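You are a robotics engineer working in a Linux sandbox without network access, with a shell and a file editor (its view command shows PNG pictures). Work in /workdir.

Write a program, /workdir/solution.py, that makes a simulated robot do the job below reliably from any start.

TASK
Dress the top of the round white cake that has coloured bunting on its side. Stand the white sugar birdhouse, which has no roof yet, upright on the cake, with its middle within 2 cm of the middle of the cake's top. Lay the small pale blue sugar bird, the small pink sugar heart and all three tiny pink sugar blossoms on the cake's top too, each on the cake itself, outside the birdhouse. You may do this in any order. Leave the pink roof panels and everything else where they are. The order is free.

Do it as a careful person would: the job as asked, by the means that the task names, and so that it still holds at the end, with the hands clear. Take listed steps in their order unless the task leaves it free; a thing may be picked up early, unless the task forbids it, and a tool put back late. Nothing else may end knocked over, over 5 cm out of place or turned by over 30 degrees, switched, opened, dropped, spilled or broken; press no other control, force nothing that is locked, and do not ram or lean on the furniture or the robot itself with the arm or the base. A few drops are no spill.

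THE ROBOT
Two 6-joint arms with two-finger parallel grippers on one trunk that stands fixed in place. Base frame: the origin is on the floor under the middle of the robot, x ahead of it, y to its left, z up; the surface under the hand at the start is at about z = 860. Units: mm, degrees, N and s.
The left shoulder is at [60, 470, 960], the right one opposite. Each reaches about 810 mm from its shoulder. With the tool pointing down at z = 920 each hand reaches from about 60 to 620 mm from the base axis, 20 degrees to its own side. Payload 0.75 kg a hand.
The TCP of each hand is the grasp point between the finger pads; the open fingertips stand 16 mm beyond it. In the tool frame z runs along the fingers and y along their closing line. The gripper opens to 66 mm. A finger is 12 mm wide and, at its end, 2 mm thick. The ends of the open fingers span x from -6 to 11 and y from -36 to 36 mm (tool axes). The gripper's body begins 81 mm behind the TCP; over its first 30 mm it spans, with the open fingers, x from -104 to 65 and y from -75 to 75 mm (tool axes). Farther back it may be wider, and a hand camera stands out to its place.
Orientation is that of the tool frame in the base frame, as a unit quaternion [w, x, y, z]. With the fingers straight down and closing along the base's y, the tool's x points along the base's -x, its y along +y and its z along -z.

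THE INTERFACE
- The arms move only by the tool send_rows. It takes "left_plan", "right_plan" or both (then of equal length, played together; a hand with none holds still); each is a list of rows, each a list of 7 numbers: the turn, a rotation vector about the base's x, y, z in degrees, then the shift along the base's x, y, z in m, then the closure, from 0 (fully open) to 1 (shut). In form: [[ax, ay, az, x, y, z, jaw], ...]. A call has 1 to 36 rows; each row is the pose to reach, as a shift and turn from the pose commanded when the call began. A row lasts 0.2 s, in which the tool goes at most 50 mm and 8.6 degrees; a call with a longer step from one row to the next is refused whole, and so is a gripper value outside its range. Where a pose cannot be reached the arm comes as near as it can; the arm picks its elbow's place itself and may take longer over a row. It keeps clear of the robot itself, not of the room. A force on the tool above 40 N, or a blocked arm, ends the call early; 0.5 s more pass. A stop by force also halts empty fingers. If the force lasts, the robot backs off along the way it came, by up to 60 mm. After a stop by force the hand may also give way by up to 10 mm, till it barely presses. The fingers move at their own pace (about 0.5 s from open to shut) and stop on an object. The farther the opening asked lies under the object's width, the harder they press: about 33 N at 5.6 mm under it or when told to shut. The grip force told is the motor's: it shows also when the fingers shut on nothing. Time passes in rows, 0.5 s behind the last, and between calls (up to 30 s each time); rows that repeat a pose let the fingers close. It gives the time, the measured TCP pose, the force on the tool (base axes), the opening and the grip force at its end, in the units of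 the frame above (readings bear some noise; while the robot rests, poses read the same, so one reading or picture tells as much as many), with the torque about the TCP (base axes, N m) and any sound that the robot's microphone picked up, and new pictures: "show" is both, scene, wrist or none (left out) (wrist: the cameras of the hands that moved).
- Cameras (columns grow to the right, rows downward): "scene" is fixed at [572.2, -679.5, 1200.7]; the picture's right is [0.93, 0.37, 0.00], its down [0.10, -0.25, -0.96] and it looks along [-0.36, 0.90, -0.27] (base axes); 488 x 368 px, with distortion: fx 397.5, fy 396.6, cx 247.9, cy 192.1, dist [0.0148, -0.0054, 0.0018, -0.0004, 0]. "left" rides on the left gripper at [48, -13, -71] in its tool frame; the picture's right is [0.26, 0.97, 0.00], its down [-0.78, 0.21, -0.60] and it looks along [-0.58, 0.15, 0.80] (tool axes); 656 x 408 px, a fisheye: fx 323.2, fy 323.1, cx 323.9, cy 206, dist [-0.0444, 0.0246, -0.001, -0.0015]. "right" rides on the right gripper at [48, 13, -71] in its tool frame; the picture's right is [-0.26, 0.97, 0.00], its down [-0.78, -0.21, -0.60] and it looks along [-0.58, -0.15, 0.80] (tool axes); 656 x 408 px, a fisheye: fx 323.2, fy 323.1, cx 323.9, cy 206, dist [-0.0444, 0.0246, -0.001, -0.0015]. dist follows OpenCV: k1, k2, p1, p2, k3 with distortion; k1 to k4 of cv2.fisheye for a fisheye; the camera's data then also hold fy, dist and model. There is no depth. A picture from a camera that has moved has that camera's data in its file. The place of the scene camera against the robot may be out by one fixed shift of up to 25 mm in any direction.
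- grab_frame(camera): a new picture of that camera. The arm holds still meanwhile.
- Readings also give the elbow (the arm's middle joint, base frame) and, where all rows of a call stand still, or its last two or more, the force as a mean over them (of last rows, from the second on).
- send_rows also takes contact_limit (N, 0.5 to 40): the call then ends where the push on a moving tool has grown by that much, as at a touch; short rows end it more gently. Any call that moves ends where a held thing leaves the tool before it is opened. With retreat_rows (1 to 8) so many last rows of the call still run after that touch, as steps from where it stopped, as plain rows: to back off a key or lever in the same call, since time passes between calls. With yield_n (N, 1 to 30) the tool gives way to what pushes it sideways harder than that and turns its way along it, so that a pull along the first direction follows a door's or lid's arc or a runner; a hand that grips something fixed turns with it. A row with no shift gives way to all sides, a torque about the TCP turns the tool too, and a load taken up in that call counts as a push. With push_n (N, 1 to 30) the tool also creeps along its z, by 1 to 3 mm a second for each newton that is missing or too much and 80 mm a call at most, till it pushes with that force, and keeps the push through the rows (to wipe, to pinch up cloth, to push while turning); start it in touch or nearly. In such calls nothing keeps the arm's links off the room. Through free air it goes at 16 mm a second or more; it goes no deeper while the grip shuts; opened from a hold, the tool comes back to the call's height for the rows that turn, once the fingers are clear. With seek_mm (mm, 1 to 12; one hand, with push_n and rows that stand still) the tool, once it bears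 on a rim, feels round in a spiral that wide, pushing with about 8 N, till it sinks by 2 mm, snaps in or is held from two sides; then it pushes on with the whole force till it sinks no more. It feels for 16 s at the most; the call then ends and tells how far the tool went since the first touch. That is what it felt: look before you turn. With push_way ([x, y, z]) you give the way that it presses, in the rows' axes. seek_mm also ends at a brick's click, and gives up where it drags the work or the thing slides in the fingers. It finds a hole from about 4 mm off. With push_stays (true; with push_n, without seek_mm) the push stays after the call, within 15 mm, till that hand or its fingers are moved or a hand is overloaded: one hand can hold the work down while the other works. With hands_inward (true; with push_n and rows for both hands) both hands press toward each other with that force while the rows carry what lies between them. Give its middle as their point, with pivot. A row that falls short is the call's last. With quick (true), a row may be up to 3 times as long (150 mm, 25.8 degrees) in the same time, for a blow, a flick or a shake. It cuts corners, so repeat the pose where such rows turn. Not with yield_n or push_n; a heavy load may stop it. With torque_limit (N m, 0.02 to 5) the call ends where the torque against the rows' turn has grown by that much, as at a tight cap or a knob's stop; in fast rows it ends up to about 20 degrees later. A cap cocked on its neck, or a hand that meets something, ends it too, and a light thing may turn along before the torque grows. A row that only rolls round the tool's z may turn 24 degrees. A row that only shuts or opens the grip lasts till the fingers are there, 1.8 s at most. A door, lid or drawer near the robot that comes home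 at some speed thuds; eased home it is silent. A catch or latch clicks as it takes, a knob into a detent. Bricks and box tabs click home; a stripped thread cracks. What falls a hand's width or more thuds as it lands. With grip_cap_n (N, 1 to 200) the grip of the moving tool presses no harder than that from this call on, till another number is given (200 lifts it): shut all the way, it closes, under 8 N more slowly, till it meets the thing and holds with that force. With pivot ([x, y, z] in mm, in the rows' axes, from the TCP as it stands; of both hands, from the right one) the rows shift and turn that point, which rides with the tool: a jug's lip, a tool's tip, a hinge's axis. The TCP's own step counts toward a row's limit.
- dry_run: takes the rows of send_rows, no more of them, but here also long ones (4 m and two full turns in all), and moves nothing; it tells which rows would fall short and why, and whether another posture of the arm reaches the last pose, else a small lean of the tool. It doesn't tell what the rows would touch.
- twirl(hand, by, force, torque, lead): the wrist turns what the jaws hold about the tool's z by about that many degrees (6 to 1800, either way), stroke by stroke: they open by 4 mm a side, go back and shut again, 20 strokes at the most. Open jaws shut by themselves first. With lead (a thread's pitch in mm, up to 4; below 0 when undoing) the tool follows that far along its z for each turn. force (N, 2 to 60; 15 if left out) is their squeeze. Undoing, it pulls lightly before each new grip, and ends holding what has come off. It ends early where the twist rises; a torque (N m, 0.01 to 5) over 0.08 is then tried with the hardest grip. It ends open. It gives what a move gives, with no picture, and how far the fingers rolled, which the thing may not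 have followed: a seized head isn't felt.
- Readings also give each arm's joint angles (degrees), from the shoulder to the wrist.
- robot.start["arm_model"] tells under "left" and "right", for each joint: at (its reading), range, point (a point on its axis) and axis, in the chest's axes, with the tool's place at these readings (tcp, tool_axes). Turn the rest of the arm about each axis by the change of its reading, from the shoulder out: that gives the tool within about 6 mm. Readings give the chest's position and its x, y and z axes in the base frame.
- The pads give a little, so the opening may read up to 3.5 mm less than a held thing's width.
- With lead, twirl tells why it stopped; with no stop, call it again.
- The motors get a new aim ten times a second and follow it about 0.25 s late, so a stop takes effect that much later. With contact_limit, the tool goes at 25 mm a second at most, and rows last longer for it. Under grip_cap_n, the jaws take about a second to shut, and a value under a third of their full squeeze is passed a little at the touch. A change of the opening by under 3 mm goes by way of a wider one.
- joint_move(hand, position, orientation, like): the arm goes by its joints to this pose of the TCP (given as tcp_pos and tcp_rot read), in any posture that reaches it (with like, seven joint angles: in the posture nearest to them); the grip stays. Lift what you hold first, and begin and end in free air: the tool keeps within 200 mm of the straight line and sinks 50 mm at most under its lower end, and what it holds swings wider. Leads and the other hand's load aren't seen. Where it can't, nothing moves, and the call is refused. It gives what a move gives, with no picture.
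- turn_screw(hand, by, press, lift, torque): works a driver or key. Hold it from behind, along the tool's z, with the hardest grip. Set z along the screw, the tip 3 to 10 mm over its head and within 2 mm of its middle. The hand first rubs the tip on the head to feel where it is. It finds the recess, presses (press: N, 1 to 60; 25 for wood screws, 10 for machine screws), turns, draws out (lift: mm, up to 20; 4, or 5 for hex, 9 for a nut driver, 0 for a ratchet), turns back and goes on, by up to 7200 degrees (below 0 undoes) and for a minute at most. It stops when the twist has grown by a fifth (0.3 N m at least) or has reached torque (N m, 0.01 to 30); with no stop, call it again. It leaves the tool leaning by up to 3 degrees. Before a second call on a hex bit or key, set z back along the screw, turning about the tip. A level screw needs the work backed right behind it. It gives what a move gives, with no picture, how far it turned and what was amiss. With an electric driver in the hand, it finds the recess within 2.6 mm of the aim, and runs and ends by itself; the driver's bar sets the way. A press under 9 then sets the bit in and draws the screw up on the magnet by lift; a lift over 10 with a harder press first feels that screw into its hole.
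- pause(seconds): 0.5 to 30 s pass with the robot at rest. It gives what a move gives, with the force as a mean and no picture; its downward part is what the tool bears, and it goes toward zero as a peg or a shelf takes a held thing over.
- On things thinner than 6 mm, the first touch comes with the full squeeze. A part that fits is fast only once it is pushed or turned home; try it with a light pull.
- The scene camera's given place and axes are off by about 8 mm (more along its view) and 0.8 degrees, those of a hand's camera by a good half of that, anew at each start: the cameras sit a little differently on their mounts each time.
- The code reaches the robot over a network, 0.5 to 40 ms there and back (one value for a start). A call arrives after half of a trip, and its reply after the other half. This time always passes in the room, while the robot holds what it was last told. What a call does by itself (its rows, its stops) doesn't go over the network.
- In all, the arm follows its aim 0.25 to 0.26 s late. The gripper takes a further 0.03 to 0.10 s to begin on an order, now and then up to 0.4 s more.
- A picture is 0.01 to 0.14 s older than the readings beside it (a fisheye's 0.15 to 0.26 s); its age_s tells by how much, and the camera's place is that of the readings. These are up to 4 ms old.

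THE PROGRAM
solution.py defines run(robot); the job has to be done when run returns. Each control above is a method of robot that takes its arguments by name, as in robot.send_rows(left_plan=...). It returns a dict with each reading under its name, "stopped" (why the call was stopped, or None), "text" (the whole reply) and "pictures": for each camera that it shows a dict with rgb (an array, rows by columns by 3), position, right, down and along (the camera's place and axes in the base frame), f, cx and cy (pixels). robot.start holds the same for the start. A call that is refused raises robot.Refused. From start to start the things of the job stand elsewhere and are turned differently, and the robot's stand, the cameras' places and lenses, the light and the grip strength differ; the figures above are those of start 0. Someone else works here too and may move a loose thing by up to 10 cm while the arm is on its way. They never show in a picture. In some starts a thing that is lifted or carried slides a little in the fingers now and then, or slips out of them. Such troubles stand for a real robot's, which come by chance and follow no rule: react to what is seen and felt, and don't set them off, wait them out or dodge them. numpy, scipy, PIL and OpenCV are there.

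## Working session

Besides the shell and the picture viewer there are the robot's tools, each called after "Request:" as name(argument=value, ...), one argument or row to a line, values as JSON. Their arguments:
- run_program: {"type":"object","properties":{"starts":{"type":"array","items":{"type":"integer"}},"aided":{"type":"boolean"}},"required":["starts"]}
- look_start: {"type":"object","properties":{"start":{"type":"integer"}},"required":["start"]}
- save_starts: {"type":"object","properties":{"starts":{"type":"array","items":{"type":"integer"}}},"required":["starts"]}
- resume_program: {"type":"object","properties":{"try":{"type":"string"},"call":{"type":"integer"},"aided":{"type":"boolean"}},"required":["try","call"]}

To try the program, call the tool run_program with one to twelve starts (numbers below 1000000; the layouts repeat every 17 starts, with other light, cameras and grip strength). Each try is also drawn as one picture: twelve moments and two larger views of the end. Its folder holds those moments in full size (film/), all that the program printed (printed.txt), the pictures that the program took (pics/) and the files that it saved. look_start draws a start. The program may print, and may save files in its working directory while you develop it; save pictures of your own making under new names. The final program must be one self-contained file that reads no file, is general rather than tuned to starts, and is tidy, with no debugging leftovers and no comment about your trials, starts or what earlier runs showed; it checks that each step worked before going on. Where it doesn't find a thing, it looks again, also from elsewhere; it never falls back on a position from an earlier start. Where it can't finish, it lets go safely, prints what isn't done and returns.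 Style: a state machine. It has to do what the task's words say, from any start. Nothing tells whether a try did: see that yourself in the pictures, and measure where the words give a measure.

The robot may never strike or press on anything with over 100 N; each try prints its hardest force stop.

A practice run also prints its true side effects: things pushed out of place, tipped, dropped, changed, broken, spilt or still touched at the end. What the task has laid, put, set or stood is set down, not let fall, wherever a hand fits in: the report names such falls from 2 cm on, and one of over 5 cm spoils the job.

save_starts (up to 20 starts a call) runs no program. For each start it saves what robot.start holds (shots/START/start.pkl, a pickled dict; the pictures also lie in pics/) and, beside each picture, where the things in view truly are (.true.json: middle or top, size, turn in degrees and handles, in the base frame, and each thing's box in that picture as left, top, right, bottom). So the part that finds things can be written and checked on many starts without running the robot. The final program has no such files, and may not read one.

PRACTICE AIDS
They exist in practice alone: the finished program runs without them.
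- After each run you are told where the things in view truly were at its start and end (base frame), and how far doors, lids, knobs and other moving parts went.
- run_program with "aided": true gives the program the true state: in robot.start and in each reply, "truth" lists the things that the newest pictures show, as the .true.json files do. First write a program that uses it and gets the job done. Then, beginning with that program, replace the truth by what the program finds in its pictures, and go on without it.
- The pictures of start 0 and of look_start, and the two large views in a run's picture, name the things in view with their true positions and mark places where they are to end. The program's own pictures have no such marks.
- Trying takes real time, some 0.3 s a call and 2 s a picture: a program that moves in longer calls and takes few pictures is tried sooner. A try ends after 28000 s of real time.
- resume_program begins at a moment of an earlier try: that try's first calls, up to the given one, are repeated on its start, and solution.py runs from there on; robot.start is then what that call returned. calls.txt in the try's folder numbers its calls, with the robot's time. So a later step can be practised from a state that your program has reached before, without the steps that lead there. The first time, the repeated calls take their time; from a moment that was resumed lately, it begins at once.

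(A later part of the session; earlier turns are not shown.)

```bash
cd /workdir; cat src/f_job.py
```

```text
# ------------------------------------------------------------------ the job

# Stances of the left hand; the right hand's are their mirror images.
PARK = (200, 430, 1100, 0, 0)
SURVEY = ((280, 290, 1080, 10, 0), (400, 320, 1030, -70, 10), (440, 170, 1030, -120, 0),
          (330, 90, 1050, 40, 0), (260, 130, 1050, -30, 12))
LOOKOUTS = ((300, 200, 1020, -90, 0), (400, 120, 1020, 0, 0), (470, 260, 1020, -40, 0),
            (370, 230, 1020, 60, 0), (240, 80, 1020, -60, 0), (470, 110, 1010, -90, 8),
            (330, 370, 1020, -20, 0), (250, 250, 1020, -130, 0))
HOUSE_GRIP = 12.0       # N
MOST_ATTEMPTS = {"bird": 14, "heart": 14, "blossom": 28, "birdhouse": 8}
MOST_STEPS = 800


def mirrored(hand, stance):
    return np.array(stance, float) * [1, SIDE[hand], 1, SIDE[hand], 1]


class Job:
    """The state machine. Each state is a method that returns the next state, or None at the end."""

    def __init__(self, robot):
        self.robot = robot
        self.arms = {hand: Arm(robot, hand) for hand in SIDE}
        self.arm = None                     # the one at work; the other is parked
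        self.calibration = self.scene = self.planner = None
        self.thing = self.plan = None       # what is being fetched, and by which grasp or nudge
        self.held_width = 0.0
        self.for_cake = True                # whether it is bound for the cake, or for the table
        self.spot = None                    # where it is being set down
        self.attempts = Counter()           # by the things' names
        self.misses = Counter()             # likewise, grasps that failed in a row
        self.lookouts = []                  # not yet tried in the present search
        self.viewpoints = []                # likewise, for the look at the finished cake
        self.touched = 0.0                  # when the hand last let go of something

    def run(self):
        state, failed_in_a_row = self.survey, 0
        for step in itertools.count():
            if step == MOST_STEPS:
                state = self.give_up
            DBG(state.__name__, self.thing and self.thing.name, self.arm and self.arm.stance.round())
            try:
                state, failed_in_a_row = state(), 0
            except (Interrupted, self.robot.Refused) as trouble:
                print(f"{state.__name__}: {trouble}")
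                failed_in_a_row += 1
                state = (None if state == self.give_up
                         else self.recover if failed_in_a_row < 4 else self.give_up)
            if state is None:
                break
        undone = self.undone(self.touched)
        print("Not done, or not seen done: " + ", ".join(undone) if undone else "The cake is dressed.")

    # -------------------------------------------------------------- helpers

    def use(self, hand):
        if self.arm is not None and self.arm.hand != hand:
            self.travel(mirrored(self.arm.hand, PARK))
        self.arm = self.arms[hand]

    def travel(self, goal, look=False):
        """Go to a stance over everything that stands in the way, and take a picture there."""
        arm, loaded = self.arm, self.scene.load is not None
        route = self.planner.route(arm.hand, arm.stance, goal, max(arm.opening, arm.aimed_opening),
                                   self.plan.hang if loaded else 0)
        arm.go(*route[:2], speed=18 if loaded else 24, show=look and len(route) == 2)
        if len(route) > 2:
            arm.go(goal, speed=10, show=look)
        view = self.calibration.view(arm.hand, arm.reply) if look else None
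        if loaded:
            self.follow_load(view)
        if look:
            self.scene.notice(view)

    def rise(self, by, speed=8):
        self.arm.go(raised(self.arm.hand, self.arm.stance, self.arm.stance[2] + by), speed=speed)

    def safe_height(self):
        """From where on the fingers may open and move freely."""
        house = self.scene.house
        return HEADROOM + (CAKE_TOP + HOUSE_SIZE[2] if house is None or on_cake(house) else CAKE_TOP)

    def look_from(self, hand, stance):
        """Take a picture from a stance, or from the safe height over it, with the fingers open."""
        self.use(hand)
        if self.arm.stance[2] < self.safe_height():
            self.rise(self.safe_height() - self.arm.stance[2], speed=20)
        self.arm.aimed_opening = FULL_OPENING
        self.travel(raised(hand, stance, max(stance[2], self.safe_height())), look=True)

    def look_at(self, hand, stance, rise):
        """Look at a stance's pinch point, from some way back along the fingers."""
        rise = max(rise, self.safe_height() - stance[2])
        back = rise * np.tan(np.radians(stance[4])) * heading(stance[3])
        self.look_from(hand, stance + np.r_[-back, rise, 0, 0])

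    def cake_viewpoints(self, hand):
        """Stances from which the birdhouse on the cake stands out against the table."""
        middle = self.scene.cake.place
        yaws = [bearing(middle - shoulder(hand)) + swing for swing in (0, -50, 50, -85, 85)]
        return [(hand, stance_at(hand, np.r_[middle[:2] - 90 * heading(yaw), 1060], yaw, 8))
                for yaw in yaws]

    def new_search(self, around):
        lookouts = [(hand, mirrored(hand, stance)) for hand in SIDE for stance in SURVEY[1:] + LOOKOUTS]
        self.viewpoints = self.cake_viewpoints("left") + self.cake_viewpoints("right")
        self.lookouts = sorted(lookouts + self.viewpoints, key=lambda lookout: norm(
            lookout[1][:2] + 20 * heading(lookout[1][3]) - around[:2]))

    def holding(self):
        return self.scene.load is not None and abs(self.arm.opening / self.held_width - 1) < 0.3

    def follow_load(self, view=None):
        """Check that the load is still held; a picture tells how the birdhouse has slid."""
        if not self.holding():
            raise Interrupted(f"the {self.thing.name} has left the fingers")
        grasp, house = self.plan, self.scene.house
        if self.thing is house:
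            (tcp, axes), stance = self.arm.pose(), self.arm.measured()
            house.place = tcp + axes @ grasp.foot
            house.yaw, house.pitch = stance[3], grasp.upright - stance[4]
            if view:
                house.place, house.pitch = find_held_house(view, stance[:3], house)
                grasp.foot, grasp.upright = (house.place - tcp) @ axes, stance[4] + house.pitch
            DBG("   house in hand", house.place - stance[:3], house.place, round(house.pitch), grasp.upright)

    def destination(self):
        """The spot for the load and the stance there; it goes back if it can't get on the cake."""
        self.for_cake &= (self.scene.house is not None
                          and self.attempts[self.thing.name] <= MOST_ATTEMPTS[self.thing.name])
        placing = self.for_cake and self.planner.placing(self.thing, self.plan)[1]
        self.for_cake = bool(placing)
        return placing or self.planner.putting_back(self.thing, self.plan, self.arm.stance[:3])

    def hovering(self, spot, stance):
        return raised(self.arm.hand, stance, spot[2] + self.plan.hang + HEADROOM)

    def things(self):
        return [thing for thing in self.scene.pieces + [self.scene.house]
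                if thing and thing is not self.scene.load]

    def seen_again(self, within):
        """The thing being fetched as the newest picture shows it, or None."""
        near = [thing for thing in self.things() if thing.name == self.thing.name
                and thing.seen == self.scene.clock and norm(thing.place - self.thing.place) < within]
        return min(near, key=lambda thing: norm(thing.place - self.thing.place), default=None)

    def undone(self, seen_after=-1.0):
        wanted = Counter({name: kind.count for name, kind in KINDS.items()}, birdhouse=1)
        if self.scene:
            wanted -= Counter(thing.name for thing in self.things()
                              if thing.seen > seen_after and self.planner.in_place(thing))
        return list(wanted.elements())

    def grasp_of(self, thing, hands=SIDE):
        """A grasp, unless a decoration has twice escaped one as it lies."""
        hopeless = isinstance(thing, Piece) and self.misses[thing.name] >= 2
        return None if hopeless else self.planner.grasp(thing, hands)

    def replan(self, thing):
        """Plan anew for the hand at work, with the thing as it is seen now."""
        if thing is None or self.scene.house is None:
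            raise Interrupted(f"the {self.thing.name} or the birdhouse has been moved")
        self.thing = thing
        if self.for_cake and self.planner.in_place(thing):
            return self.choose
        plan = self.grasp_of(thing, [self.arm.hand])
        if plan is None and isinstance(self.plan, Nudge):
            plan = self.planner.nudge(thing, [self.arm.hand])
        if plan is None:
            raise Interrupted(f"the {thing.name} can't be taken as it is")
        self.plan = plan
        return self.align

    # -------------------------------------------------------------- states

    def survey(self):
        """Look over the table with both hands, calibrate, and find the cake and the things."""
        views = []
        for hand, arm in self.arms.items():
            arm.jump(mirrored(hand, PARK))
        for stances in (SURVEY, LOOKOUTS[:4]):
            for hand, arm in self.arms.items():
                for stance in stances:
                    arm.go(mirrored(hand, stance), show=True)
                    views.append(View(hand, arm.reply))
                arm.go(mirrored(hand, PARK))
            self.calibration = Calibration(views)
            cake = next((fit for fit in find_solids("cake", views, [], (0,))
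                         if fit.support > 0.4 and has_bunting(fit, views)), None)
            DBG("agreement", [self.calibration.agreement(hand) for hand in SIDE], self.calibration.offsets)
            if cake and min(map(self.calibration.agreement, SIDE)) > 100:
                break
        else:
            print("The cake wasn't found, or the pictures of the table don't agree.")
            return None
        self.scene = Scene(cake, views)
        self.planner = Planner(self.scene)
        for hand, arm in self.arms.items():
            arm.offsets = self.calibration.offsets[hand]
            arm.jump(mirrored(hand, PARK))
        self.new_search(cake.place)
        return self.choose

    def choose(self):
        """Pick the next thing to fetch: the decorations, largest first, and then the birdhouse.

        Until then it is set aside if it stands in the way of a decoration, or may hide one.
        """
        scene, planner = self.scene, self.planner
        DBG("   pieces", [(p.name, p.place.round().tolist(), int(p.flat)) for p in scene.pieces], "house", scene.house and scene.house.place, "cake", scene.cake.place)
        wanted = [name for name in self.undone() if self.attempts[name] < MOST_ATTEMPTS[name]]
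        if not wanted:
            return self.inspect
        if scene.house is None:
            return self.search
        pieces = [piece for piece in scene.pieces if piece.name in wanted and not planner.in_place(piece)]
        pieces.sort(key=lambda piece: (list(KINDS).index(piece.name), -piece.place[1]))
        unfound = Counter(wanted) - Counter(thing.name for thing in pieces + [scene.house])
        near = list(filter(planner.hindered, pieces))
        hemmed = [piece for piece in near if piece.flat and not on_cake(scene.house)]
        tries = self.attempts["birdhouse"]
        in_the_way = near and tries < 4 or unfound and not self.lookouts and tries < 2
        due = "birdhouse" in wanted and not (unfound and self.lookouts or planner.in_place(scene.house))
        hindrance = [scene.house] if in_the_way else []
        for plan_for, things in ((self.grasp_of, pieces),
                                 (planner.nudge, [piece for piece in pieces if piece not in hemmed]),
                                 (self.grasp_of, hindrance), (planner.nudge, hemmed),
                                 (self.grasp_of, [scene.house] if due else [])):
            for thing in things:
                plan = plan_for(thing)
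                if plan:
                    self.thing, self.plan, self.for_cake = thing, plan, things is not hindrance
                    self.attempts[thing.name] += 1
                    return self.approach
        return self.search

    def search(self):
        """Look from one more place for what is missing."""
        if not self.lookouts:
            return self.inspect
        self.look_from(*self.lookouts.pop(0))
        return self.choose

    def approach(self):
        """See from a safe height that the thing is still where it was."""
        self.look_at(self.plan.hand, self.plan.stance, 60 + self.plan.depth)
        unrefuted = self.thing if self.thing in self.things() else None
        return self.replan(self.seen_again(30) or unrefuted)

    def align(self):
        """Hover just over the thing and measure it once more."""
        arm, plan, before = self.arm, self.plan, self.thing
        arm.grip(plan.opening)
        self.travel(plan.hover, look=True)
        thing = self.seen_again(14)
        if thing is None and before in self.things():
            if on_cake(before) if isinstance(before, Solid) else isinstance(plan, Nudge) and before.confirmed:
                thing = before      # white on white doesn't show from above; a nudge needs no nicety
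            else:
                self.misses[before.name] += 1
                self.scene.forget(before)
        if thing is None:
            raise Interrupted(f"the {before.name} isn't under the hand")
        if isinstance(plan, Nudge):
            state = self.replan(thing)
            return self.nudge if state == self.align and isinstance(self.plan, Nudge) else state
        self.thing = thing
        self.misses[thing.name] += 1        # until it is lifted
        plan.stance[:3] += thing.place - before.place
        if isinstance(thing, Piece):
            plan.stance[3] += np.clip(wrap(thing.yaw - before.yaw, KINDS[thing.name].yaws.step), -18, 18)
            if not thing.flat:
                raise Interrupted(f"the {thing.name} doesn't lie flat")
        DBG("   moved", thing.place - before.place, plan.stance, "gap", self.planner.clearance(plan.stance, gripper_points(plan.opening), thing).round(1))
        if self.planner.clearance(plan.stance, gripper_points(plan.opening), thing) < 1:
            raise Interrupted(f"there is no room around the {thing.name}")
        return self.take

    def sink_to_surface(self, stance):
        self.arm.lower(stance, (14, 9, 5))
        self.arm.touch(stance[2], 3)

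    def draw_back(self, stance):
        """Leave what the hand has touched for a stance over it, and take up a known aim again."""
        self.touched = self.arm.reply["clock"]
        self.arm.go(stance, speed=8)
        self.arm.jump(stance)

    def nudge(self):
        """Push a decoration along its surface to where, or until, it can be taken."""
        arm, plan = self.arm, self.plan
        DBG("   stroke", plan.stance, plan.stroke, self.thing.place, self.thing.flat)
        self.travel(plan.hover)
        self.sink_to_surface(plan.stance)
        self.scene.forget(self.thing)
        self.misses[self.thing.name] = 0
        arm.go(arm.stance + plan.stroke, speed=4, **pressing(1))
        DBG("   nudged", arm.measured()[:3] - arm.stance[:3], arm.reply[arm.hand + "_wrist_force"])
        arm.go(arm.stance - 0.1 * plan.stroke + [0, 0, 3, 0, 0])
        self.draw_back(raised(arm.hand, arm.stance, plan.stance[2] + 30))
        self.new_search(arm.stance)
        self.look_at(arm.hand, plan.stance + plan.stroke, 60)
        return self.choose

    def take(self):
        """Sink around the thing, down to the surface for a decoration, close on it and lift it."""
        arm, grasp, thing = self.arm, self.plan, self.thing
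        if isinstance(thing, Piece):
            self.sink_to_surface(grasp.stance)
            arm.close(KINDS[thing.name].grip, grasp.width, **pressing(1))
            least = KINDS[thing.name].span
        else:
            arm.lower(grasp.stance, (grasp.depth + 10, grasp.depth / 2, 4, 0))
            arm.close(HOUSE_GRIP, grasp.width)
            least = grasp.width - 5
        self.held_width = arm.opening
        DBG("   width", arm.opening, round(grasp.width, 1), arm.measured()[:3] - grasp.stance[:3])
        if not least < arm.opening < grasp.width + 1.5:
            raise Interrupted(f"the fingers missed the {thing.name}")
        self.scene.lift(thing)
        self.rise(15, speed=6)
        self.follow_load()
        self.misses[thing.name] = 0
        return self.carry

    def carry(self):
        """Bring the load over its spot, high enough for any slide, and look from there."""
        self.travel(self.hovering(*self.destination()), look=True)
        return self.lower

    def lower(self):
        """Sink until the load bears; try again if the birdhouse then isn't fairly on its spot."""
        arm, thing, (self.spot, goal) = self.arm, self.thing, self.destination()
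        DBG("   lay", self.spot, goal, self.arm.opening)
        if norm(self.hovering(self.spot, goal)[:3] - arm.stance[:3]) > (110 if self.for_cake else 50):
            return self.carry
        if isinstance(thing, Piece):
            self.travel(raised(arm.hand, goal, goal[2] + HEADROOM))
            arm.lower(goal, (10, 6))
            arm.touch(goal[2], 3)
            self.follow_load()
            return self.let_go
        arm.go(withdrawn(arm.hand, goal, goal[2] + 30), speed=10)
        arm.lower(goal, (17, 12))
        arm.touch(goal[2], 5)
        arm.send([arm.aim] * 2, show=True)
        self.follow_load(self.calibration.view(arm.hand, arm.reply))
        astray = norm(thing.place - self.spot) > 12 or abs(thing.pitch) > 20
        if astray and self.attempts[thing.name] < MOST_ATTEMPTS[thing.name] + 3:
            raise Interrupted("the birdhouse has slid in the fingers")
        return self.let_go

    def let_go(self):
        arm, grasp, thing, stance = self.arm, self.plan, self.thing, self.arm.measured()
        place = np.r_[stance[:2] if isinstance(thing, Piece) else thing.place[:2], self.spot[2]]
        arm.grip(min(max(grasp.opening - 4 - grasp.width, 8) + arm.opening, FULL_OPENING))
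        self.scene.release(place, grasp.outline @ about_z(stance[3])[:2, :2].T)
        self.draw_back(raised(arm.hand, arm.stance, place[2] + 25) if isinstance(thing, Piece)
                       else withdrawn(arm.hand, arm.stance, place[2] + HOUSE_SIZE[2] + HEADROOM))
        return self.verify

    def verify(self):
        """Look at what was set down: a decoration from straight above, and from aside if need be."""
        self.new_search(self.thing.place)
        if isinstance(self.thing, Piece) or not on_cake(self.thing):
            self.look_at(self.arm.hand, np.r_[self.arm.stance[:4], 0], 35)
        for viewpoint in self.cake_viewpoints(self.arm.hand):
            if self.scene.clock > self.touched and self.seen_again(20):
                return self.choose
            self.look_from(*viewpoint)
        print(f"The {self.thing.name} is hard to see where it was set down.")
        return self.choose

    def inspect(self):
        """See each thing on the cake once more after the last one was let go."""
        unseen = [thing for thing in self.things() if on_cake(thing) and thing.seen < self.touched]
        if not unseen or not self.viewpoints:
            return self.finish
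        self.viewpoints.sort(key=lambda point: norm(point[1][:2] - unseen[0].place[:2]))
        self.look_from(*self.viewpoints.pop(0))
        return self.choose

    def recover(self):
        """After trouble: keep a thing that is still held, else open; rise and look."""
        if self.arm is None:
            return self.survey if self.scene is None else self.choose
        arm, holding = self.arm, self.holding()
        if not holding:
            self.scene.lose(arm.stance[2])
            if arm.aimed_opening == 0:
                arm.grip(self.plan.opening)
        spot = arm.stance
        self.rise(max(10, self.safe_height() + (self.plan.hang if holding else 0) - spot[2]), speed=12)
        arm.jump(arm.stance)
        if holding:
            self.attempts[self.thing.name] += 1
            return self.carry
        self.new_search(spot)
        self.look_at(arm.hand, arm.stance, 50)
        return self.choose

    def give_up(self):
        """The last resort: set a load straight down on whatever is under it, and rise."""
        if self.arm is not None:
            if self.holding():
                self.arm.put_down(self.plan.opening)
                self.scene.lose(TABLE)
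            self.arm.climb(self.safe_height() - self.arm.measured()[2])
        return None

    def finish(self):
        if self.arm is not None:
            self.travel(mirrored(self.arm.hand, PARK))
        return None


def run(robot):
    Job(robot).run()
```

Request:
run_program(
  starts=[39,40,42,43,45,46,48,49,50,51,53,54],
)

```text
start 39: the program ran to its end; ended at 438 s after 168 calls; force stops 0; side effects: none; picture: runs/028_start39/film.png
truly, at the start (base frame, mm): sugar bird middle [441.0, 184.0, 862.0], turned 24.0 degrees; display cake top top [340.0, 0.0, 960.0], turned -90.0 degrees; sugar blossom middle [372.0, -265.0, 862.0], turned -46.0 degrees; sugar blossom middle [364.0, -200.0, 862.0], turned -43.0 degrees; sugar heart middle [384.0, 134.0, 861.0], turned -142.0 degrees; sugar birdhouse middle [401.0, -160.0, 905.0], turned 0.0 degrees; display cake middle [340.0, 0.0, 910.0], turned -90.0 degrees; sugar perch middle [602.0, 245.0, 880.0], turned -90.0 degrees
truly, at the end (base frame, mm): sugar bird middle [301.0, 25.0, 962.0], turned -75.0 degrees; display cake top top [340.0, 0.0, 960.0], turned -90.0 degrees; sugar blossom middle [315.0, -44.0, 962.0], turned -48.0 degrees; sugar blossom middle [370.0, -35.0, 962.0], turned -50.0 degrees; sugar blossom middle [365.0, 44.0, 962.0], turned 136.0 degrees; sugar heart middle [387.0, -3.0, 961.0], turned -82.0 degrees; sugar birdhouse middle [336.0, 1.0, 1005.0], turned 61.0 degrees
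truly, parts that move: plunger button slides from 0 (shut) to 5 (open) mm: -0 at the start, -0 to -0 on the way, -0 at the end; turntable plate turns from 0 (shut) to 360 (open) degrees: -0 at the start, -0 to -0 on the way, -0 at the end
The cake is dressed.

start 40: the program ran to its end; ended at 419 s after 161 calls; force stops 0; side effects: none; picture: runs/028_start40/film.png
truly, at the start (base frame, mm): sugar bird middle [475.0, 78.0, 862.0], turned -77.0 degrees; display cake top top [340.0, 0.0, 960.0], turned -90.0 degrees; sugar blossom middle [381.0, -176.0, 862.0], turned 124.0 degrees; sugar blossom middle [370.0, -233.0, 862.0], turned -135.0 degrees; sugar blossom middle [447.0, 230.0, 862.0], turned -23.0 degrees; sugar heart middle [262.0, 127.0, 861.0], turned -52.0 degrees; sugar birdhouse middle [435.0, -152.0, 905.0], turned 0.0 degrees; display cake middle [340.0, 0.0, 910.0], turned -90.0 degrees; sugar perch middle [602.0, 245.0, 880.0], turned -90.0 degrees
truly, at the end (base frame, mm): sugar bird middle [309.0, 33.0, 962.0], turned -75.0 degrees; display cake top top [340.0, 0.0, 960.0], turned -90.0 degrees; sugar blossom middle [379.0, -25.0, 962.0], turned 148.0 degrees; sugar blossom middle [314.0, -42.0, 962.0], turned -120.0 degrees; sugar blossom middle [366.0, 45.0, 962.0], turned -82.0 degrees; sugar heart middle [290.0, 4.0, 961.0], turned -42.0 degrees; sugar birdhouse middle [338.0, 2.0, 1005.0], turned 61.0 degrees
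truly, parts that move: plunger button slides from 0 (shut) to 5 (open) mm: -0 at the start, -0 to -0 on the way, -0 at the end; turntable plate turns from 0 (shut) to 360 (open) degrees: -0 at the start, -0 to -0 on the way, -0 at the end
The cake is dressed.

start 42: the program ran to its end; ended at 421 s after 165 calls; force stops 0; side effects: none; picture: runs/028_start42/film.png
truly, at the start (base frame, mm): sugar bird middle [468.0, 149.0, 862.0], turned 22.0 degrees; display cake top top [340.0, 0.0, 960.0], turned -90.0 degrees; sugar blossom middle [329.0, 150.0, 862.0], turned 31.0 degrees; sugar heart middle [299.0, 281.0, 861.0], turned -85.0 degrees; sugar birdhouse middle [441.0, -259.0, 905.0], turned 0.0 degrees; display cake middle [340.0, 0.0, 910.0], turned -90.0 degrees
truly, at the end (base frame, mm): sugar bird middle [304.0, 26.0, 962.0], turned -75.0 degrees; display cake top top [340.0, -1.0, 960.0], turned -90.0 degrees; sugar blossom middle [313.0, -44.0, 962.0], turned 168.0 degrees; sugar blossom middle [389.0, -2.0, 962.0], turned 12.0 degrees; sugar heart middle [365.0, 43.0, 961.0], turned -78.0 degrees; sugar birdhouse middle [339.0, 1.0, 1005.0], turned 60.0 degrees
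truly, parts that move: plunger button slides from 0 (shut) to 5 (open) mm: -0 at the start, -0 to -0 on the way, -0 at the end; turntable plate turns from 0 (shut) to 360 (open) degrees: -0 at the start, -0 to -0 on the way, -0 at the end
The cake is dressed.

start 43: the program ran to its end; ended at 468 s after 172 calls; force stops 0; side effects: none; picture: runs/028_start43/film.png
truly, at the start (base frame, mm): sugar bird middle [438.0, 193.0, 862.0], turned 88.0 degrees; display cake top top [390.0, 0.0, 960.0], turned -90.0 degrees; sugar blossom middle [402.0, -278.0, 862.0], turned -72.0 degrees; sugar blossom middle [505.0, 139.0, 862.0], turned -20.0 degrees; sugar heart middle [376.0, 179.0, 861.0], turned -33.0 degrees; sugar birdhouse middle [547.0, -100.0, 905.0], turned 0.0 degrees; display cake middle [390.0, 0.0, 910.0], turned -90.0 degrees
truly, at the end (base frame, mm): sugar bird middle [362.0, 34.0, 962.0], turned -76.0 degrees; display cake top top [391.0, 0.0, 960.0], turned -90.0 degrees; sugar blossom middle [365.0, -44.0, 962.0], turned -48.0 degrees; sugar blossom middle [412.0, -37.0, 962.0], turned 167.0 degrees; sugar blossom middle [344.0, 3.0, 962.0], turned -101.0 degrees; sugar heart middle [416.0, 47.0, 961.0], turned -56.0 degrees; sugar birdhouse middle [393.0, 2.0, 1005.0], turned 50.0 degrees
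truly, parts that move: turntable plate turns from 0 (shut) to 360 (open) degrees: -0 at the start, -0 to -0 on the way, -0 at the end; plunger button slides from 0 (shut) to 5 (open) mm: -0 at the start, -0 to -0 on the way, -0 at the end
The cake is dressed.

start 45: the program ran to its end; ended at 398 s after 159 calls; force stops 0; side effects: none; picture: runs/028_start45/film.png
truly, at the start (base frame, mm): sugar bird middle [361.0, 203.0, 862.0], turned 71.0 degrees; display cake top top [340.0, 0.0, 960.0], turned -90.0 degrees; sugar blossom middle [509.0, 223.0, 862.0], turned -70.0 degrees; sugar heart middle [312.0, 205.0, 861.0], turned -156.0 degrees; sugar birdhouse middle [437.0, -265.0, 905.0], turned 0.0 degrees; display cake middle [340.0, 0.0, 910.0], turned -90.0 degrees; sugar perch middle [602.0, 245.0, 880.0], turned -90.0 degrees; sugar roof panel middle [642.0, -153.0, 877.0], turned -84.0 degrees
truly, at the end (base frame, mm): sugar bird middle [304.0, 27.0, 962.0], turned -76.0 degrees; display cake top top [340.0, -1.0, 960.0], turned -90.0 degrees; sugar blossom middle [365.0, -39.0, 962.0], turned 133.0 degrees; sugar blossom middle [314.0, -44.0, 962.0], turned 41.0 degrees; sugar blossom middle [389.0, -3.0, 962.0], turned -95.0 degrees; sugar heart middle [363.0, 40.0, 961.0], turned 16.0 degrees; sugar birdhouse middle [341.0, -2.0, 1005.0], turned 55.0 degrees
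truly, parts that move: plunger button slides from 0 (shut) to 5 (open) mm: -0 at the start, -0 to -0 on the way, -0 at the end; turntable plate turns from 0 (shut) to 360 (open) degrees: -0 at the start, -0 to -0 on the way, -0 at the end
The cake is dressed.

start 46: the program ran to its end; ended at 393 s after 156 calls; force stops 0; side effects: none; picture: runs/028_start46/film.png
truly, at the start (base frame, mm): sugar bird middle [509.0, 169.0, 862.0], turned -61.0 degrees; display cake top top [340.0, 0.0, 960.0], turned -90.0 degrees; sugar blossom middle [341.0, -126.0, 862.0], turned 95.0 degrees; sugar blossom middle [322.0, -290.0, 862.0], turned 120.0 degrees; sugar heart middle [477.0, 234.0, 861.0], turned 116.0 degrees; sugar birdhouse middle [433.0, -136.0, 905.0], turned 0.0 degrees; display cake middle [340.0, 0.0, 910.0], turned -90.0 degrees
truly, at the end (base frame, mm): sugar bird middle [304.0, 24.0, 962.0], turned -75.0 degrees; display cake top top [340.0, 0.0, 960.0], turned -90.0 degrees; sugar blossom middle [312.0, -43.0, 962.0], turned 130.0 degrees; sugar blossom middle [390.0, -1.0, 962.0], turned 120.0 degrees; sugar heart middle [367.0, 42.0, 961.0], turned 15.0 degrees; sugar birdhouse middle [338.0, 1.0, 1005.0], turned 60.0 degrees
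truly, parts that move: plunger button slides from 0 (shut) to 5 (open) mm: -0 at the start, -0 to -0 on the way, -0 at the end; turntable plate turns from 0 (shut) to 360 (open) degrees: -0 at the start, -0 to -0 on the way, -0 at the end
The cake is dressed.

start 48: the program ran to its end; ended at 410 s after 163 calls; force stops 0; side effects: none; picture: runs/028_start48/film.png
truly, at the start (base frame, mm): sugar bird middle [507.0, 89.0, 862.0], turned -56.0 degrees; display cake top top [340.0, 0.0, 960.0], turned -90.0 degrees; sugar blossom middle [393.0, -107.0, 862.0], turned -104.0 degrees; sugar blossom middle [465.0, -317.0, 862.0], turned 156.0 degrees; sugar blossom middle [290.0, 287.0, 862.0], turned -159.0 degrees; sugar birdhouse middle [475.0, -194.0, 905.0], turned 0.0 degrees; display cake middle [340.0, 0.0, 910.0], turned -90.0 degrees; sugar roof panel middle [642.0, -153.0, 877.0], turned -84.0 degrees
truly, at the end (base frame, mm): sugar bird middle [299.0, 18.0, 962.0], turned -76.0 degrees; display cake top top [340.0, 1.0, 960.0], turned -90.0 degrees; sugar blossom middle [365.0, -44.0, 962.0], turned -155.0 degrees; sugar blossom middle [314.0, -42.0, 962.0], turned 164.0 degrees; sugar blossom middle [389.0, 0.0, 962.0], turned -167.0 degrees; sugar heart middle [365.0, 43.0, 961.0], turned 35.0 degrees; sugar birdhouse middle [335.0, 2.0, 1005.0], turned 61.0 degrees
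truly, parts that move: plunger button slides from 0 (shut) to 5 (open) mm: -0 at the start, -0 to -0 on the way, -0 at the end; turntable plate turns from 0 (shut) to 360 (open) degrees: -0 at the start, -0 to -0 on the way, -0 at the end
The cake is dressed.

start 49: the program ran to its end; ended at 584 s after 233 calls; force stops 0; side effects: none; picture: runs/028_start49/film.png
truly, at the start (base frame, mm): sugar bird middle [371.0, 112.0, 862.0], turned 34.0 degrees; display cake top top [340.0, 0.0, 960.0], turned -90.0 degrees; sugar blossom middle [339.0, -292.0, 862.0], turned -123.0 degrees; sugar blossom middle [400.0, -252.0, 862.0], turned -149.0 degrees; sugar blossom middle [477.0, 128.0, 862.0], turned -152.0 degrees; sugar heart middle [403.0, 150.0, 861.0], turned 62.0 degrees; sugar birdhouse middle [451.0, -305.0, 905.0], turned 0.0 degrees; display cake middle [340.0, 0.0, 910.0], turned -90.0 degrees
truly, at the end (base frame, mm): sugar bird middle [314.0, 44.0, 962.0], turned 143.0 degrees; display cake top top [341.0, 1.0, 960.0], turned -91.0 degrees; sugar blossom middle [318.0, -45.0, 962.0], turned -64.0 degrees; sugar blossom middle [292.0, 12.0, 962.0], turned -149.0 degrees; sugar heart middle [366.0, 47.0, 961.0], turned -76.0 degrees; sugar birdhouse middle [341.0, 3.0, 1005.0], turned 40.0 degrees
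truly, parts that move: plunger button slides from 0 (shut) to 5 (open) mm: -0 at the start, -0 to -0 on the way, -0 at the end; turntable plate turns from 0 (shut) to 360 (open) degrees: -0 at the start, -0 to -0 on the way, -0 at the end
The cake is dressed.

start 50: the program ran to its end; ended at 428 s after 163 calls; force stops 0; side effects: none; picture: runs/028_start50/film.png
truly, at the start (base frame, mm): sugar bird middle [482.0, 270.0, 862.0], turned -18.0 degrees; display cake top top [340.0, 0.0, 960.0], turned -90.0 degrees; sugar blossom middle [368.0, -287.0, 862.0], turned -130.0 degrees; sugar blossom middle [331.0, -202.0, 862.0], turned 30.0 degrees; sugar blossom middle [405.0, 233.0, 862.0], turned -115.0 degrees; sugar heart middle [371.0, 257.0, 861.0], turned 145.0 degrees; sugar birdhouse middle [422.0, -307.0, 905.0], turned 0.0 degrees; display cake middle [340.0, 0.0, 910.0], turned -90.0 degrees; sugar roof panel middle [642.0, -153.0, 877.0], turned -84.0 degrees; drying pad middle [645.0, -195.0, 869.0], turned -87.0 degrees; sugar roof panel middle [648.0, -237.0, 877.0], turned -93.0 degrees
truly, at the end (base frame, mm): sugar bird middle [299.0, 16.0, 962.0], turned -76.0 degrees; display cake top top [340.0, -1.0, 960.0], turned -90.0 degrees; sugar blossom middle [311.0, -42.0, 962.0], turned 20.0 degrees; sugar blossom middle [391.0, -1.0, 962.0], turned -132.0 degrees; sugar heart middle [366.0, 40.0, 961.0], turned 14.0 degrees; sugar birdhouse middle [339.0, 0.0, 1005.0], turned 55.0 degrees
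truly, parts that move: plunger button slides from 0 (shut) to 5 (open) mm: -0 at the start, -0 to -0 on the way, -0 at the end; turntable plate turns from 0 (shut) to 360 (open) degrees: -0 at the start, -0 to -0 on the way, -0 at the end
The cake is dressed.

start 51: the program ran to its end; ended at 404 s after 159 calls; force stops 0; side effects: none; picture: runs/028_start51/film.png
truly, at the start (base frame, mm): sugar bird middle [503.0, 207.0, 862.0], turned 102.0 degrees; display cake top top [340.0, 0.0, 960.0], turned -90.0 degrees; sugar blossom middle [373.0, -131.0, 862.0], turned 65.0 degrees; sugar blossom middle [403.0, 236.0, 862.0], turned 31.0 degrees; sugar heart middle [427.0, 162.0, 861.0], turned -27.0 degrees; sugar birdhouse middle [329.0, -240.0, 905.0], turned 0.0 degrees; display cake middle [340.0, 0.0, 910.0], turned -90.0 degrees; sugar perch middle [602.0, 245.0, 880.0], turned -90.0 degrees
truly, at the end (base frame, mm): sugar bird middle [307.0, 27.0, 962.0], turned -75.0 degrees; display cake top top [340.0, 0.0, 960.0], turned -90.0 degrees; sugar blossom middle [312.0, -44.0, 962.0], turned 23.0 degrees; sugar blossom middle [391.0, -3.0, 962.0], turned 12.0 degrees; sugar heart middle [365.0, 44.0, 961.0], turned -57.0 degrees; sugar birdhouse middle [341.0, -2.0, 1005.0], turned 55.0 degrees
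truly, parts that move: plunger button slides from 0 (shut) to 5 (open) mm: -0 at the start, -0 to -0 on the way, -0 at the end; turntable plate turns from 0 (shut) to 360 (open) degrees: -0 at the start, -0 to -0 on the way, -0 at the end
The cake is dressed.

start 53: the program ran to its end; ended at 406 s after 165 calls; force stops 0; side effects: none; picture: runs/028_start53/film.png
truly, at the start (base frame, mm): sugar bird middle [492.0, 254.0, 862.0], turned 4.0 degrees; display cake top top [340.0, 0.0, 960.0], turned -90.0 degrees; sugar blossom middle [255.0, -219.0, 862.0], turned 166.0 degrees; sugar blossom middle [345.0, 295.0, 862.0], turned 173.0 degrees; sugar heart middle [258.0, 172.0, 861.0], turned 99.0 degrees; sugar birdhouse middle [477.0, -70.0, 905.0], turned 0.0 degrees; display cake middle [340.0, 0.0, 910.0], turned -90.0 degrees; sugar perch middle [602.0, 245.0, 880.0], turned -90.0 degrees
truly, at the end (base frame, mm): sugar bird middle [304.0, 25.0, 962.0], turned -74.0 degrees; display cake top top [339.0, 1.0, 960.0], turned -90.0 degrees; sugar blossom middle [314.0, -43.0, 962.0], turned 167.0 degrees; sugar blossom middle [389.0, -1.0, 962.0], turned -168.0 degrees; sugar heart middle [366.0, 43.0, 961.0], turned 14.0 degrees; sugar birdhouse middle [338.0, 0.0, 1005.0], turned 60.0 degrees
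truly, parts that move: plunger button slides from 0 (shut) to 5 (open) mm: -0 at the start, -0 to -0 on the way, -0 at the end; turntable plate turns from 0 (shut) to 360 (open) degrees: -0 at the start, -0 to -0 on the way, -0 at the end
The cake is dressed.

start 54: the program ran to its end; ended at 430 s after 171 calls; force stops 0; side effects: none; picture: runs/028_start54/film.png
truly, at the start (base frame, mm): sugar bird middle [465.0, 319.0, 862.0], turned 65.0 degrees; display cake top top [340.0, 50.0, 960.0], turned -90.0 degrees; sugar blossom middle [386.0, -229.0, 862.0], turned 106.0 degrees; sugar blossom middle [462.0, -161.0, 862.0], turned -64.0 degrees; sugar blossom middle [457.0, 284.0, 862.0], turned 14.0 degrees; sugar heart middle [346.0, 281.0, 861.0], turned -48.0 degrees; sugar birdhouse middle [374.0, -83.0, 905.0], turned 0.0 degrees; display cake middle [340.0, 50.0, 910.0], turned -90.0 degrees; drying pad middle [635.0, 245.0, 869.0], turned -94.0 degrees; sugar roof panel middle [642.0, -103.0, 877.0], turned -84.0 degrees; sugar disc middle [660.0, 247.0, 876.0], turned -90.0 degrees
truly, at the end (base frame, mm): sugar bird middle [299.0, 57.0, 962.0], turned -75.0 degrees; display cake top top [341.0, 49.0, 960.0], turned -90.0 degrees; sugar blossom middle [314.0, 6.0, 962.0], turned 132.0 degrees; sugar blossom middle [390.0, 49.0, 962.0], turned -25.0 degrees; sugar heart middle [318.0, 95.0, 961.0], turned -77.0 degrees; sugar birdhouse middle [340.0, 53.0, 1005.0], turned -115.0 degrees
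truly, parts that move: plunger button slides from 0 (shut) to 5 (open) mm: -0 at the start, -0 to -0 on the way, -0 at the end; turntable plate turns from 0 (shut) to 360 (open) degrees: -0 at the start, -0 to -0 on the way, -0 at the end
The cake is dressed.
```

```bash
cd /workdir; cat /tmp/g6.py; cat /tmp/s.sh; bash /tmp/s.sh 028_start49 | cut -c1-600 | head -60
```

```text
# close-ups of each piece in the verify picture after it was laid
exec(open('/workdir/dev/load.py').read())
import re
ims=[]
for run in sys.argv[1:]:
    L,V,C=replay(run);row=[]
    log=open(f'/workdir/runs/{run}/log.txt').read().split('\n')
    for k,l in enumerate(log):
        m=re.match(r'verify (bird|heart|blossom) \[(.*)\]',l)
        if m:
            i=int(next(x for x in log[k:] if '[pic' in x).split()[1]);st=np.array(m[2].split(),float)
            g=np.mgrid[-18:18:0.2,-18:18:0.2].transpose(1,2,0)
            pts=np.r_[st[:2],963]+np.dstack([-g[...,0],-g[...,1],0*g[...,0]])@about_z(st[3]).T
            im=np.uint8(V[i].sample(V[i].rgb,pts)).copy();cv2.putText(im,f'{run[4:]}/{i}',(3,15),0,0.5,(0,0,0),1);row.append(im)
    ims+=row
sheet(ims,8,'/tmp/a.png',1)
grep -E '^[a-z_]+: |^EXP|^(nudge|give_up|take|search) |hard to|   lay|^Not|^The|   pieces' runs/$1/log.txt | python3 -c "
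import sys,re,ast
out=[];last=None
for l in sys.stdin:
    l=l.rstrip()
    if l.startswith('   pieces'):
        P=ast.literal_eval(l[10:l.index(' house')]);s='{'+' '.join('%s%s(%d,%d)'%(p[0][:2],'' if p[2] else '!',*p[1][:2]) for p in sorted(P) if p[1][2]<900 or not p[2])+'}'
        k=re.sub(r'\d\b','',s)
        if k!=last: out.append(s)
        last=k
    elif l.startswith('search'): out.append('s')
    elif l.startswith('   lay'): out.append('LAY')
    elif l.startswith('carry: st'): out.append('lost')
    elif ': ' in l: out.append('<'+l.split(': ',1)[1][:34].replace('the ','')+'>')
    else: out.append(re.sub(r'\.\d*| +(?= )','',l).replace('[ ','['))
print(' '.join(out).replace('s s s s','ssss'))
"
{bi(373,109) bl(342,-292) bl(403,-253) bl(481,128) he(405,150)} take heart [407 151 882 18 0] LAY {bi(373,109) bl(342,-292) bl(403,-253) bl(480,127)} take bird [377 110 882 -171 38] <fingers missed bird> {bi(377,110) bl(342,-292) bl(403,-253) bl(480,127)} <bird can't be taken as it is> {bi(361,106) bl(342,-292) bl(403,-253) bl(480,127)} take blossom [480 127 882 -45 0] LAY {bi(361,106) bl(342,-292) bl(403,-253)} take blossom [403 -252 882 -41 15] LAY {bi(361,106) bl(343,-290)} take blossom [343 -294 882 21 0] LAY {bi(361,106)} nudge bird [333 104 882 -70 26] {bi(394,127)} take bird [393 128 88
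```

View /workdir/runs/028_start49/film.png

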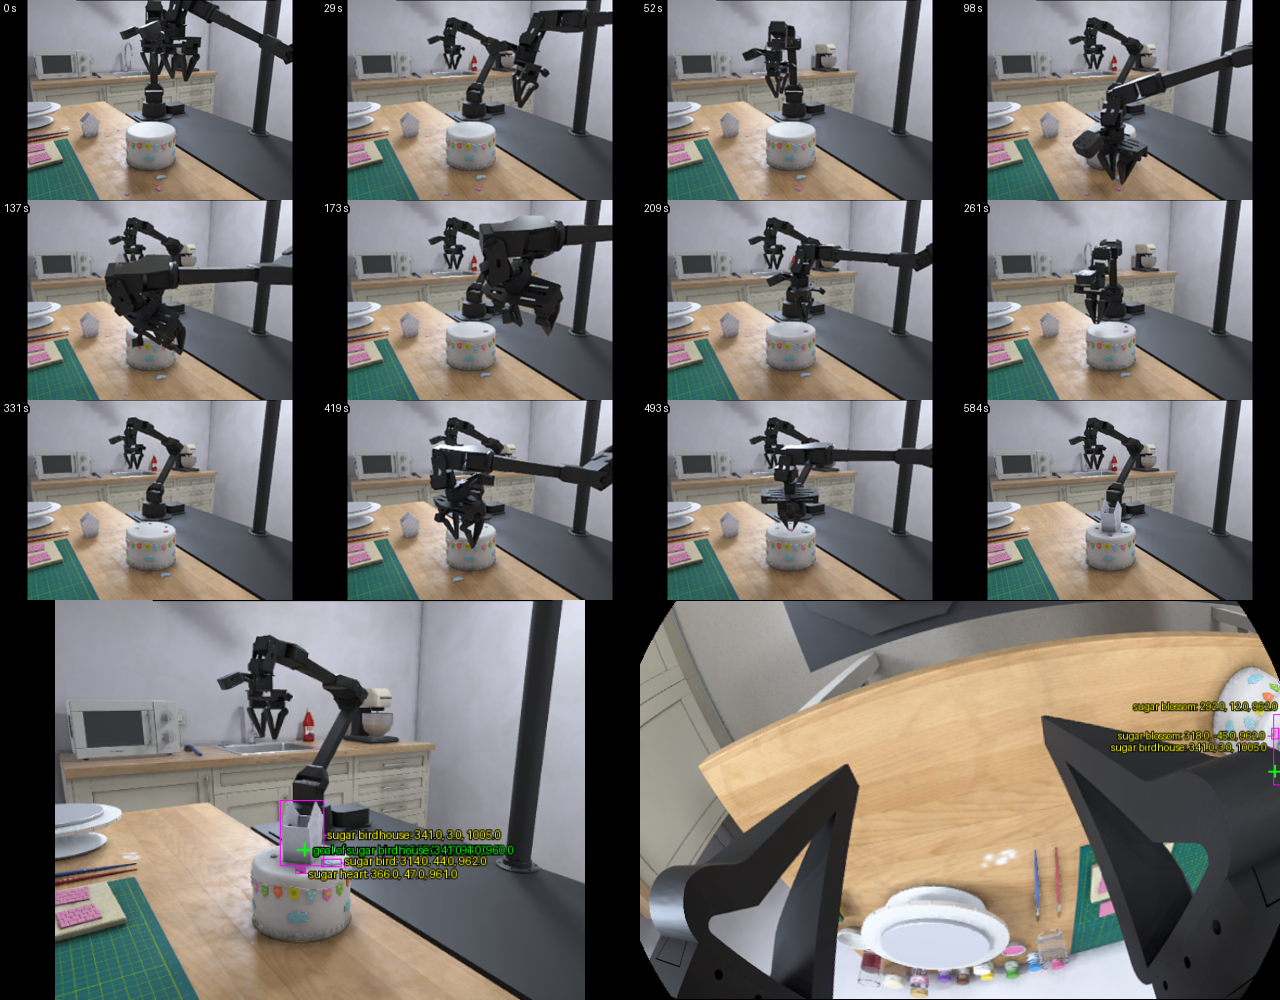

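```bash
cd /workdir; python /tmp/g6.py 028_start{39,40,42,43,45,46,48,49,50,51,53,54}; cat dev/load.py; cat /tmp/v.py
```

```text
import sys,pickle,time,glob,json,os
STAT=STAT2=DBG=DBG2=lambda *a,**k:None
for f in sorted(glob.glob('/workdir/src/[a-e]_*.py')): exec(compile(open(f).read(),f,'exec'))
np.set_printoptions(precision=2,suppress=True,linewidth=200)
def views_of(run):
    L=pickle.load(open(f'/workdir/runs/{run}/log.pkl','rb'))
    V=[]
    for n,k,o in L[1:]:
        for h in SIDE:
            if h in (o.get('pictures') or {}): V.append(View(h,o))
    return L,V
def truth_of(s):
    T={}
    for f in glob.glob(f'/workdir/shots/{s%17}/pics/*.true.json')+glob.glob(f'/workdir/shots/{s%17}/*.true.json'):
        j=json.load(open(f))
        for o in (j if isinstance(j,list) else j.get('things',j)):
            T[(o['name'],tuple(np.round(o.get('centre') or o.get('top'))))]=o
    return list(T.values())
def truth_of(s):
    T={}
    for f in glob.glob(f'/workdir/shots/{s%17}/pics/*.true.json'):
        for o in json.load(open(f))['things']:
            if o['name'].startswith(('sugar b','sugar h','display cake')): T[(o['name'],tuple(np.round(o.get('centre') or o.get('top'))))]=o
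    return list(T.values())
def calibrated(s):
    L,V=views_of(f'006_start{s}')
    off,mounts,P=pickle.load(open(f'/tmp/cal{s}.pkl','rb'))
    for v,p in zip(V,P): v.place,v.axes,v.slack=p; v.mask_fingers(mounts[v.hand])
    return V
def sheet(ims,cols,name,scale=1):
    ims=list(ims)
    while len(ims)%cols: ims.append(np.zeros_like(ims[0]))
    im=np.vstack([np.hstack(ims[i:i+cols]) for i in range(0,len(ims),cols)])
    if scale!=1: im=cv2.resize(im,None,fx=scale,fy=scale,interpolation=cv2.INTER_AREA if scale<1 else cv2.INTER_NEAREST)
    cv2.imwrite(name,np.ascontiguousarray(im[...,::-1]))
STARTS=(0,2,3,5,6,7,9,13,14,15)
def replay(run):
    L,V=views_of(run);f=f'/tmp/cal_{run}.pkl'
    if os.path.exists(f):
        C=Calibration.__new__(Calibration);C.offsets,C.mounts,sl=pickle.load(open(f,'rb'))
        for v,s in zip(V,sl): v.slack=s
    else:
        C=Calibration(V[:10]);pickle.dump((C.offsets,C.mounts,[v.slack for v in V[:10]]),open(f,'wb'))
    for v in V: v.mask_fingers(C.mounts[v.hand]);C.locate(v)
    return L,V,C
exec(open('/workdir/dev/load.py').read())
L,V=views_of(sys.argv[1])
idx=eval(sys.argv[2]);print(len(V))
ims=[]
for i in idx:
    im=V[i].rgb.copy();cv2.putText(im,str(i),(5,25),0,0.8,(255,255,0),2);ims.append(im)
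sheet(ims,int(sys.argv[3]) if len(sys.argv)>3 else 3,'/tmp/a.png',float(sys.argv[4]) if len(sys.argv)>4 else 0.8)
```

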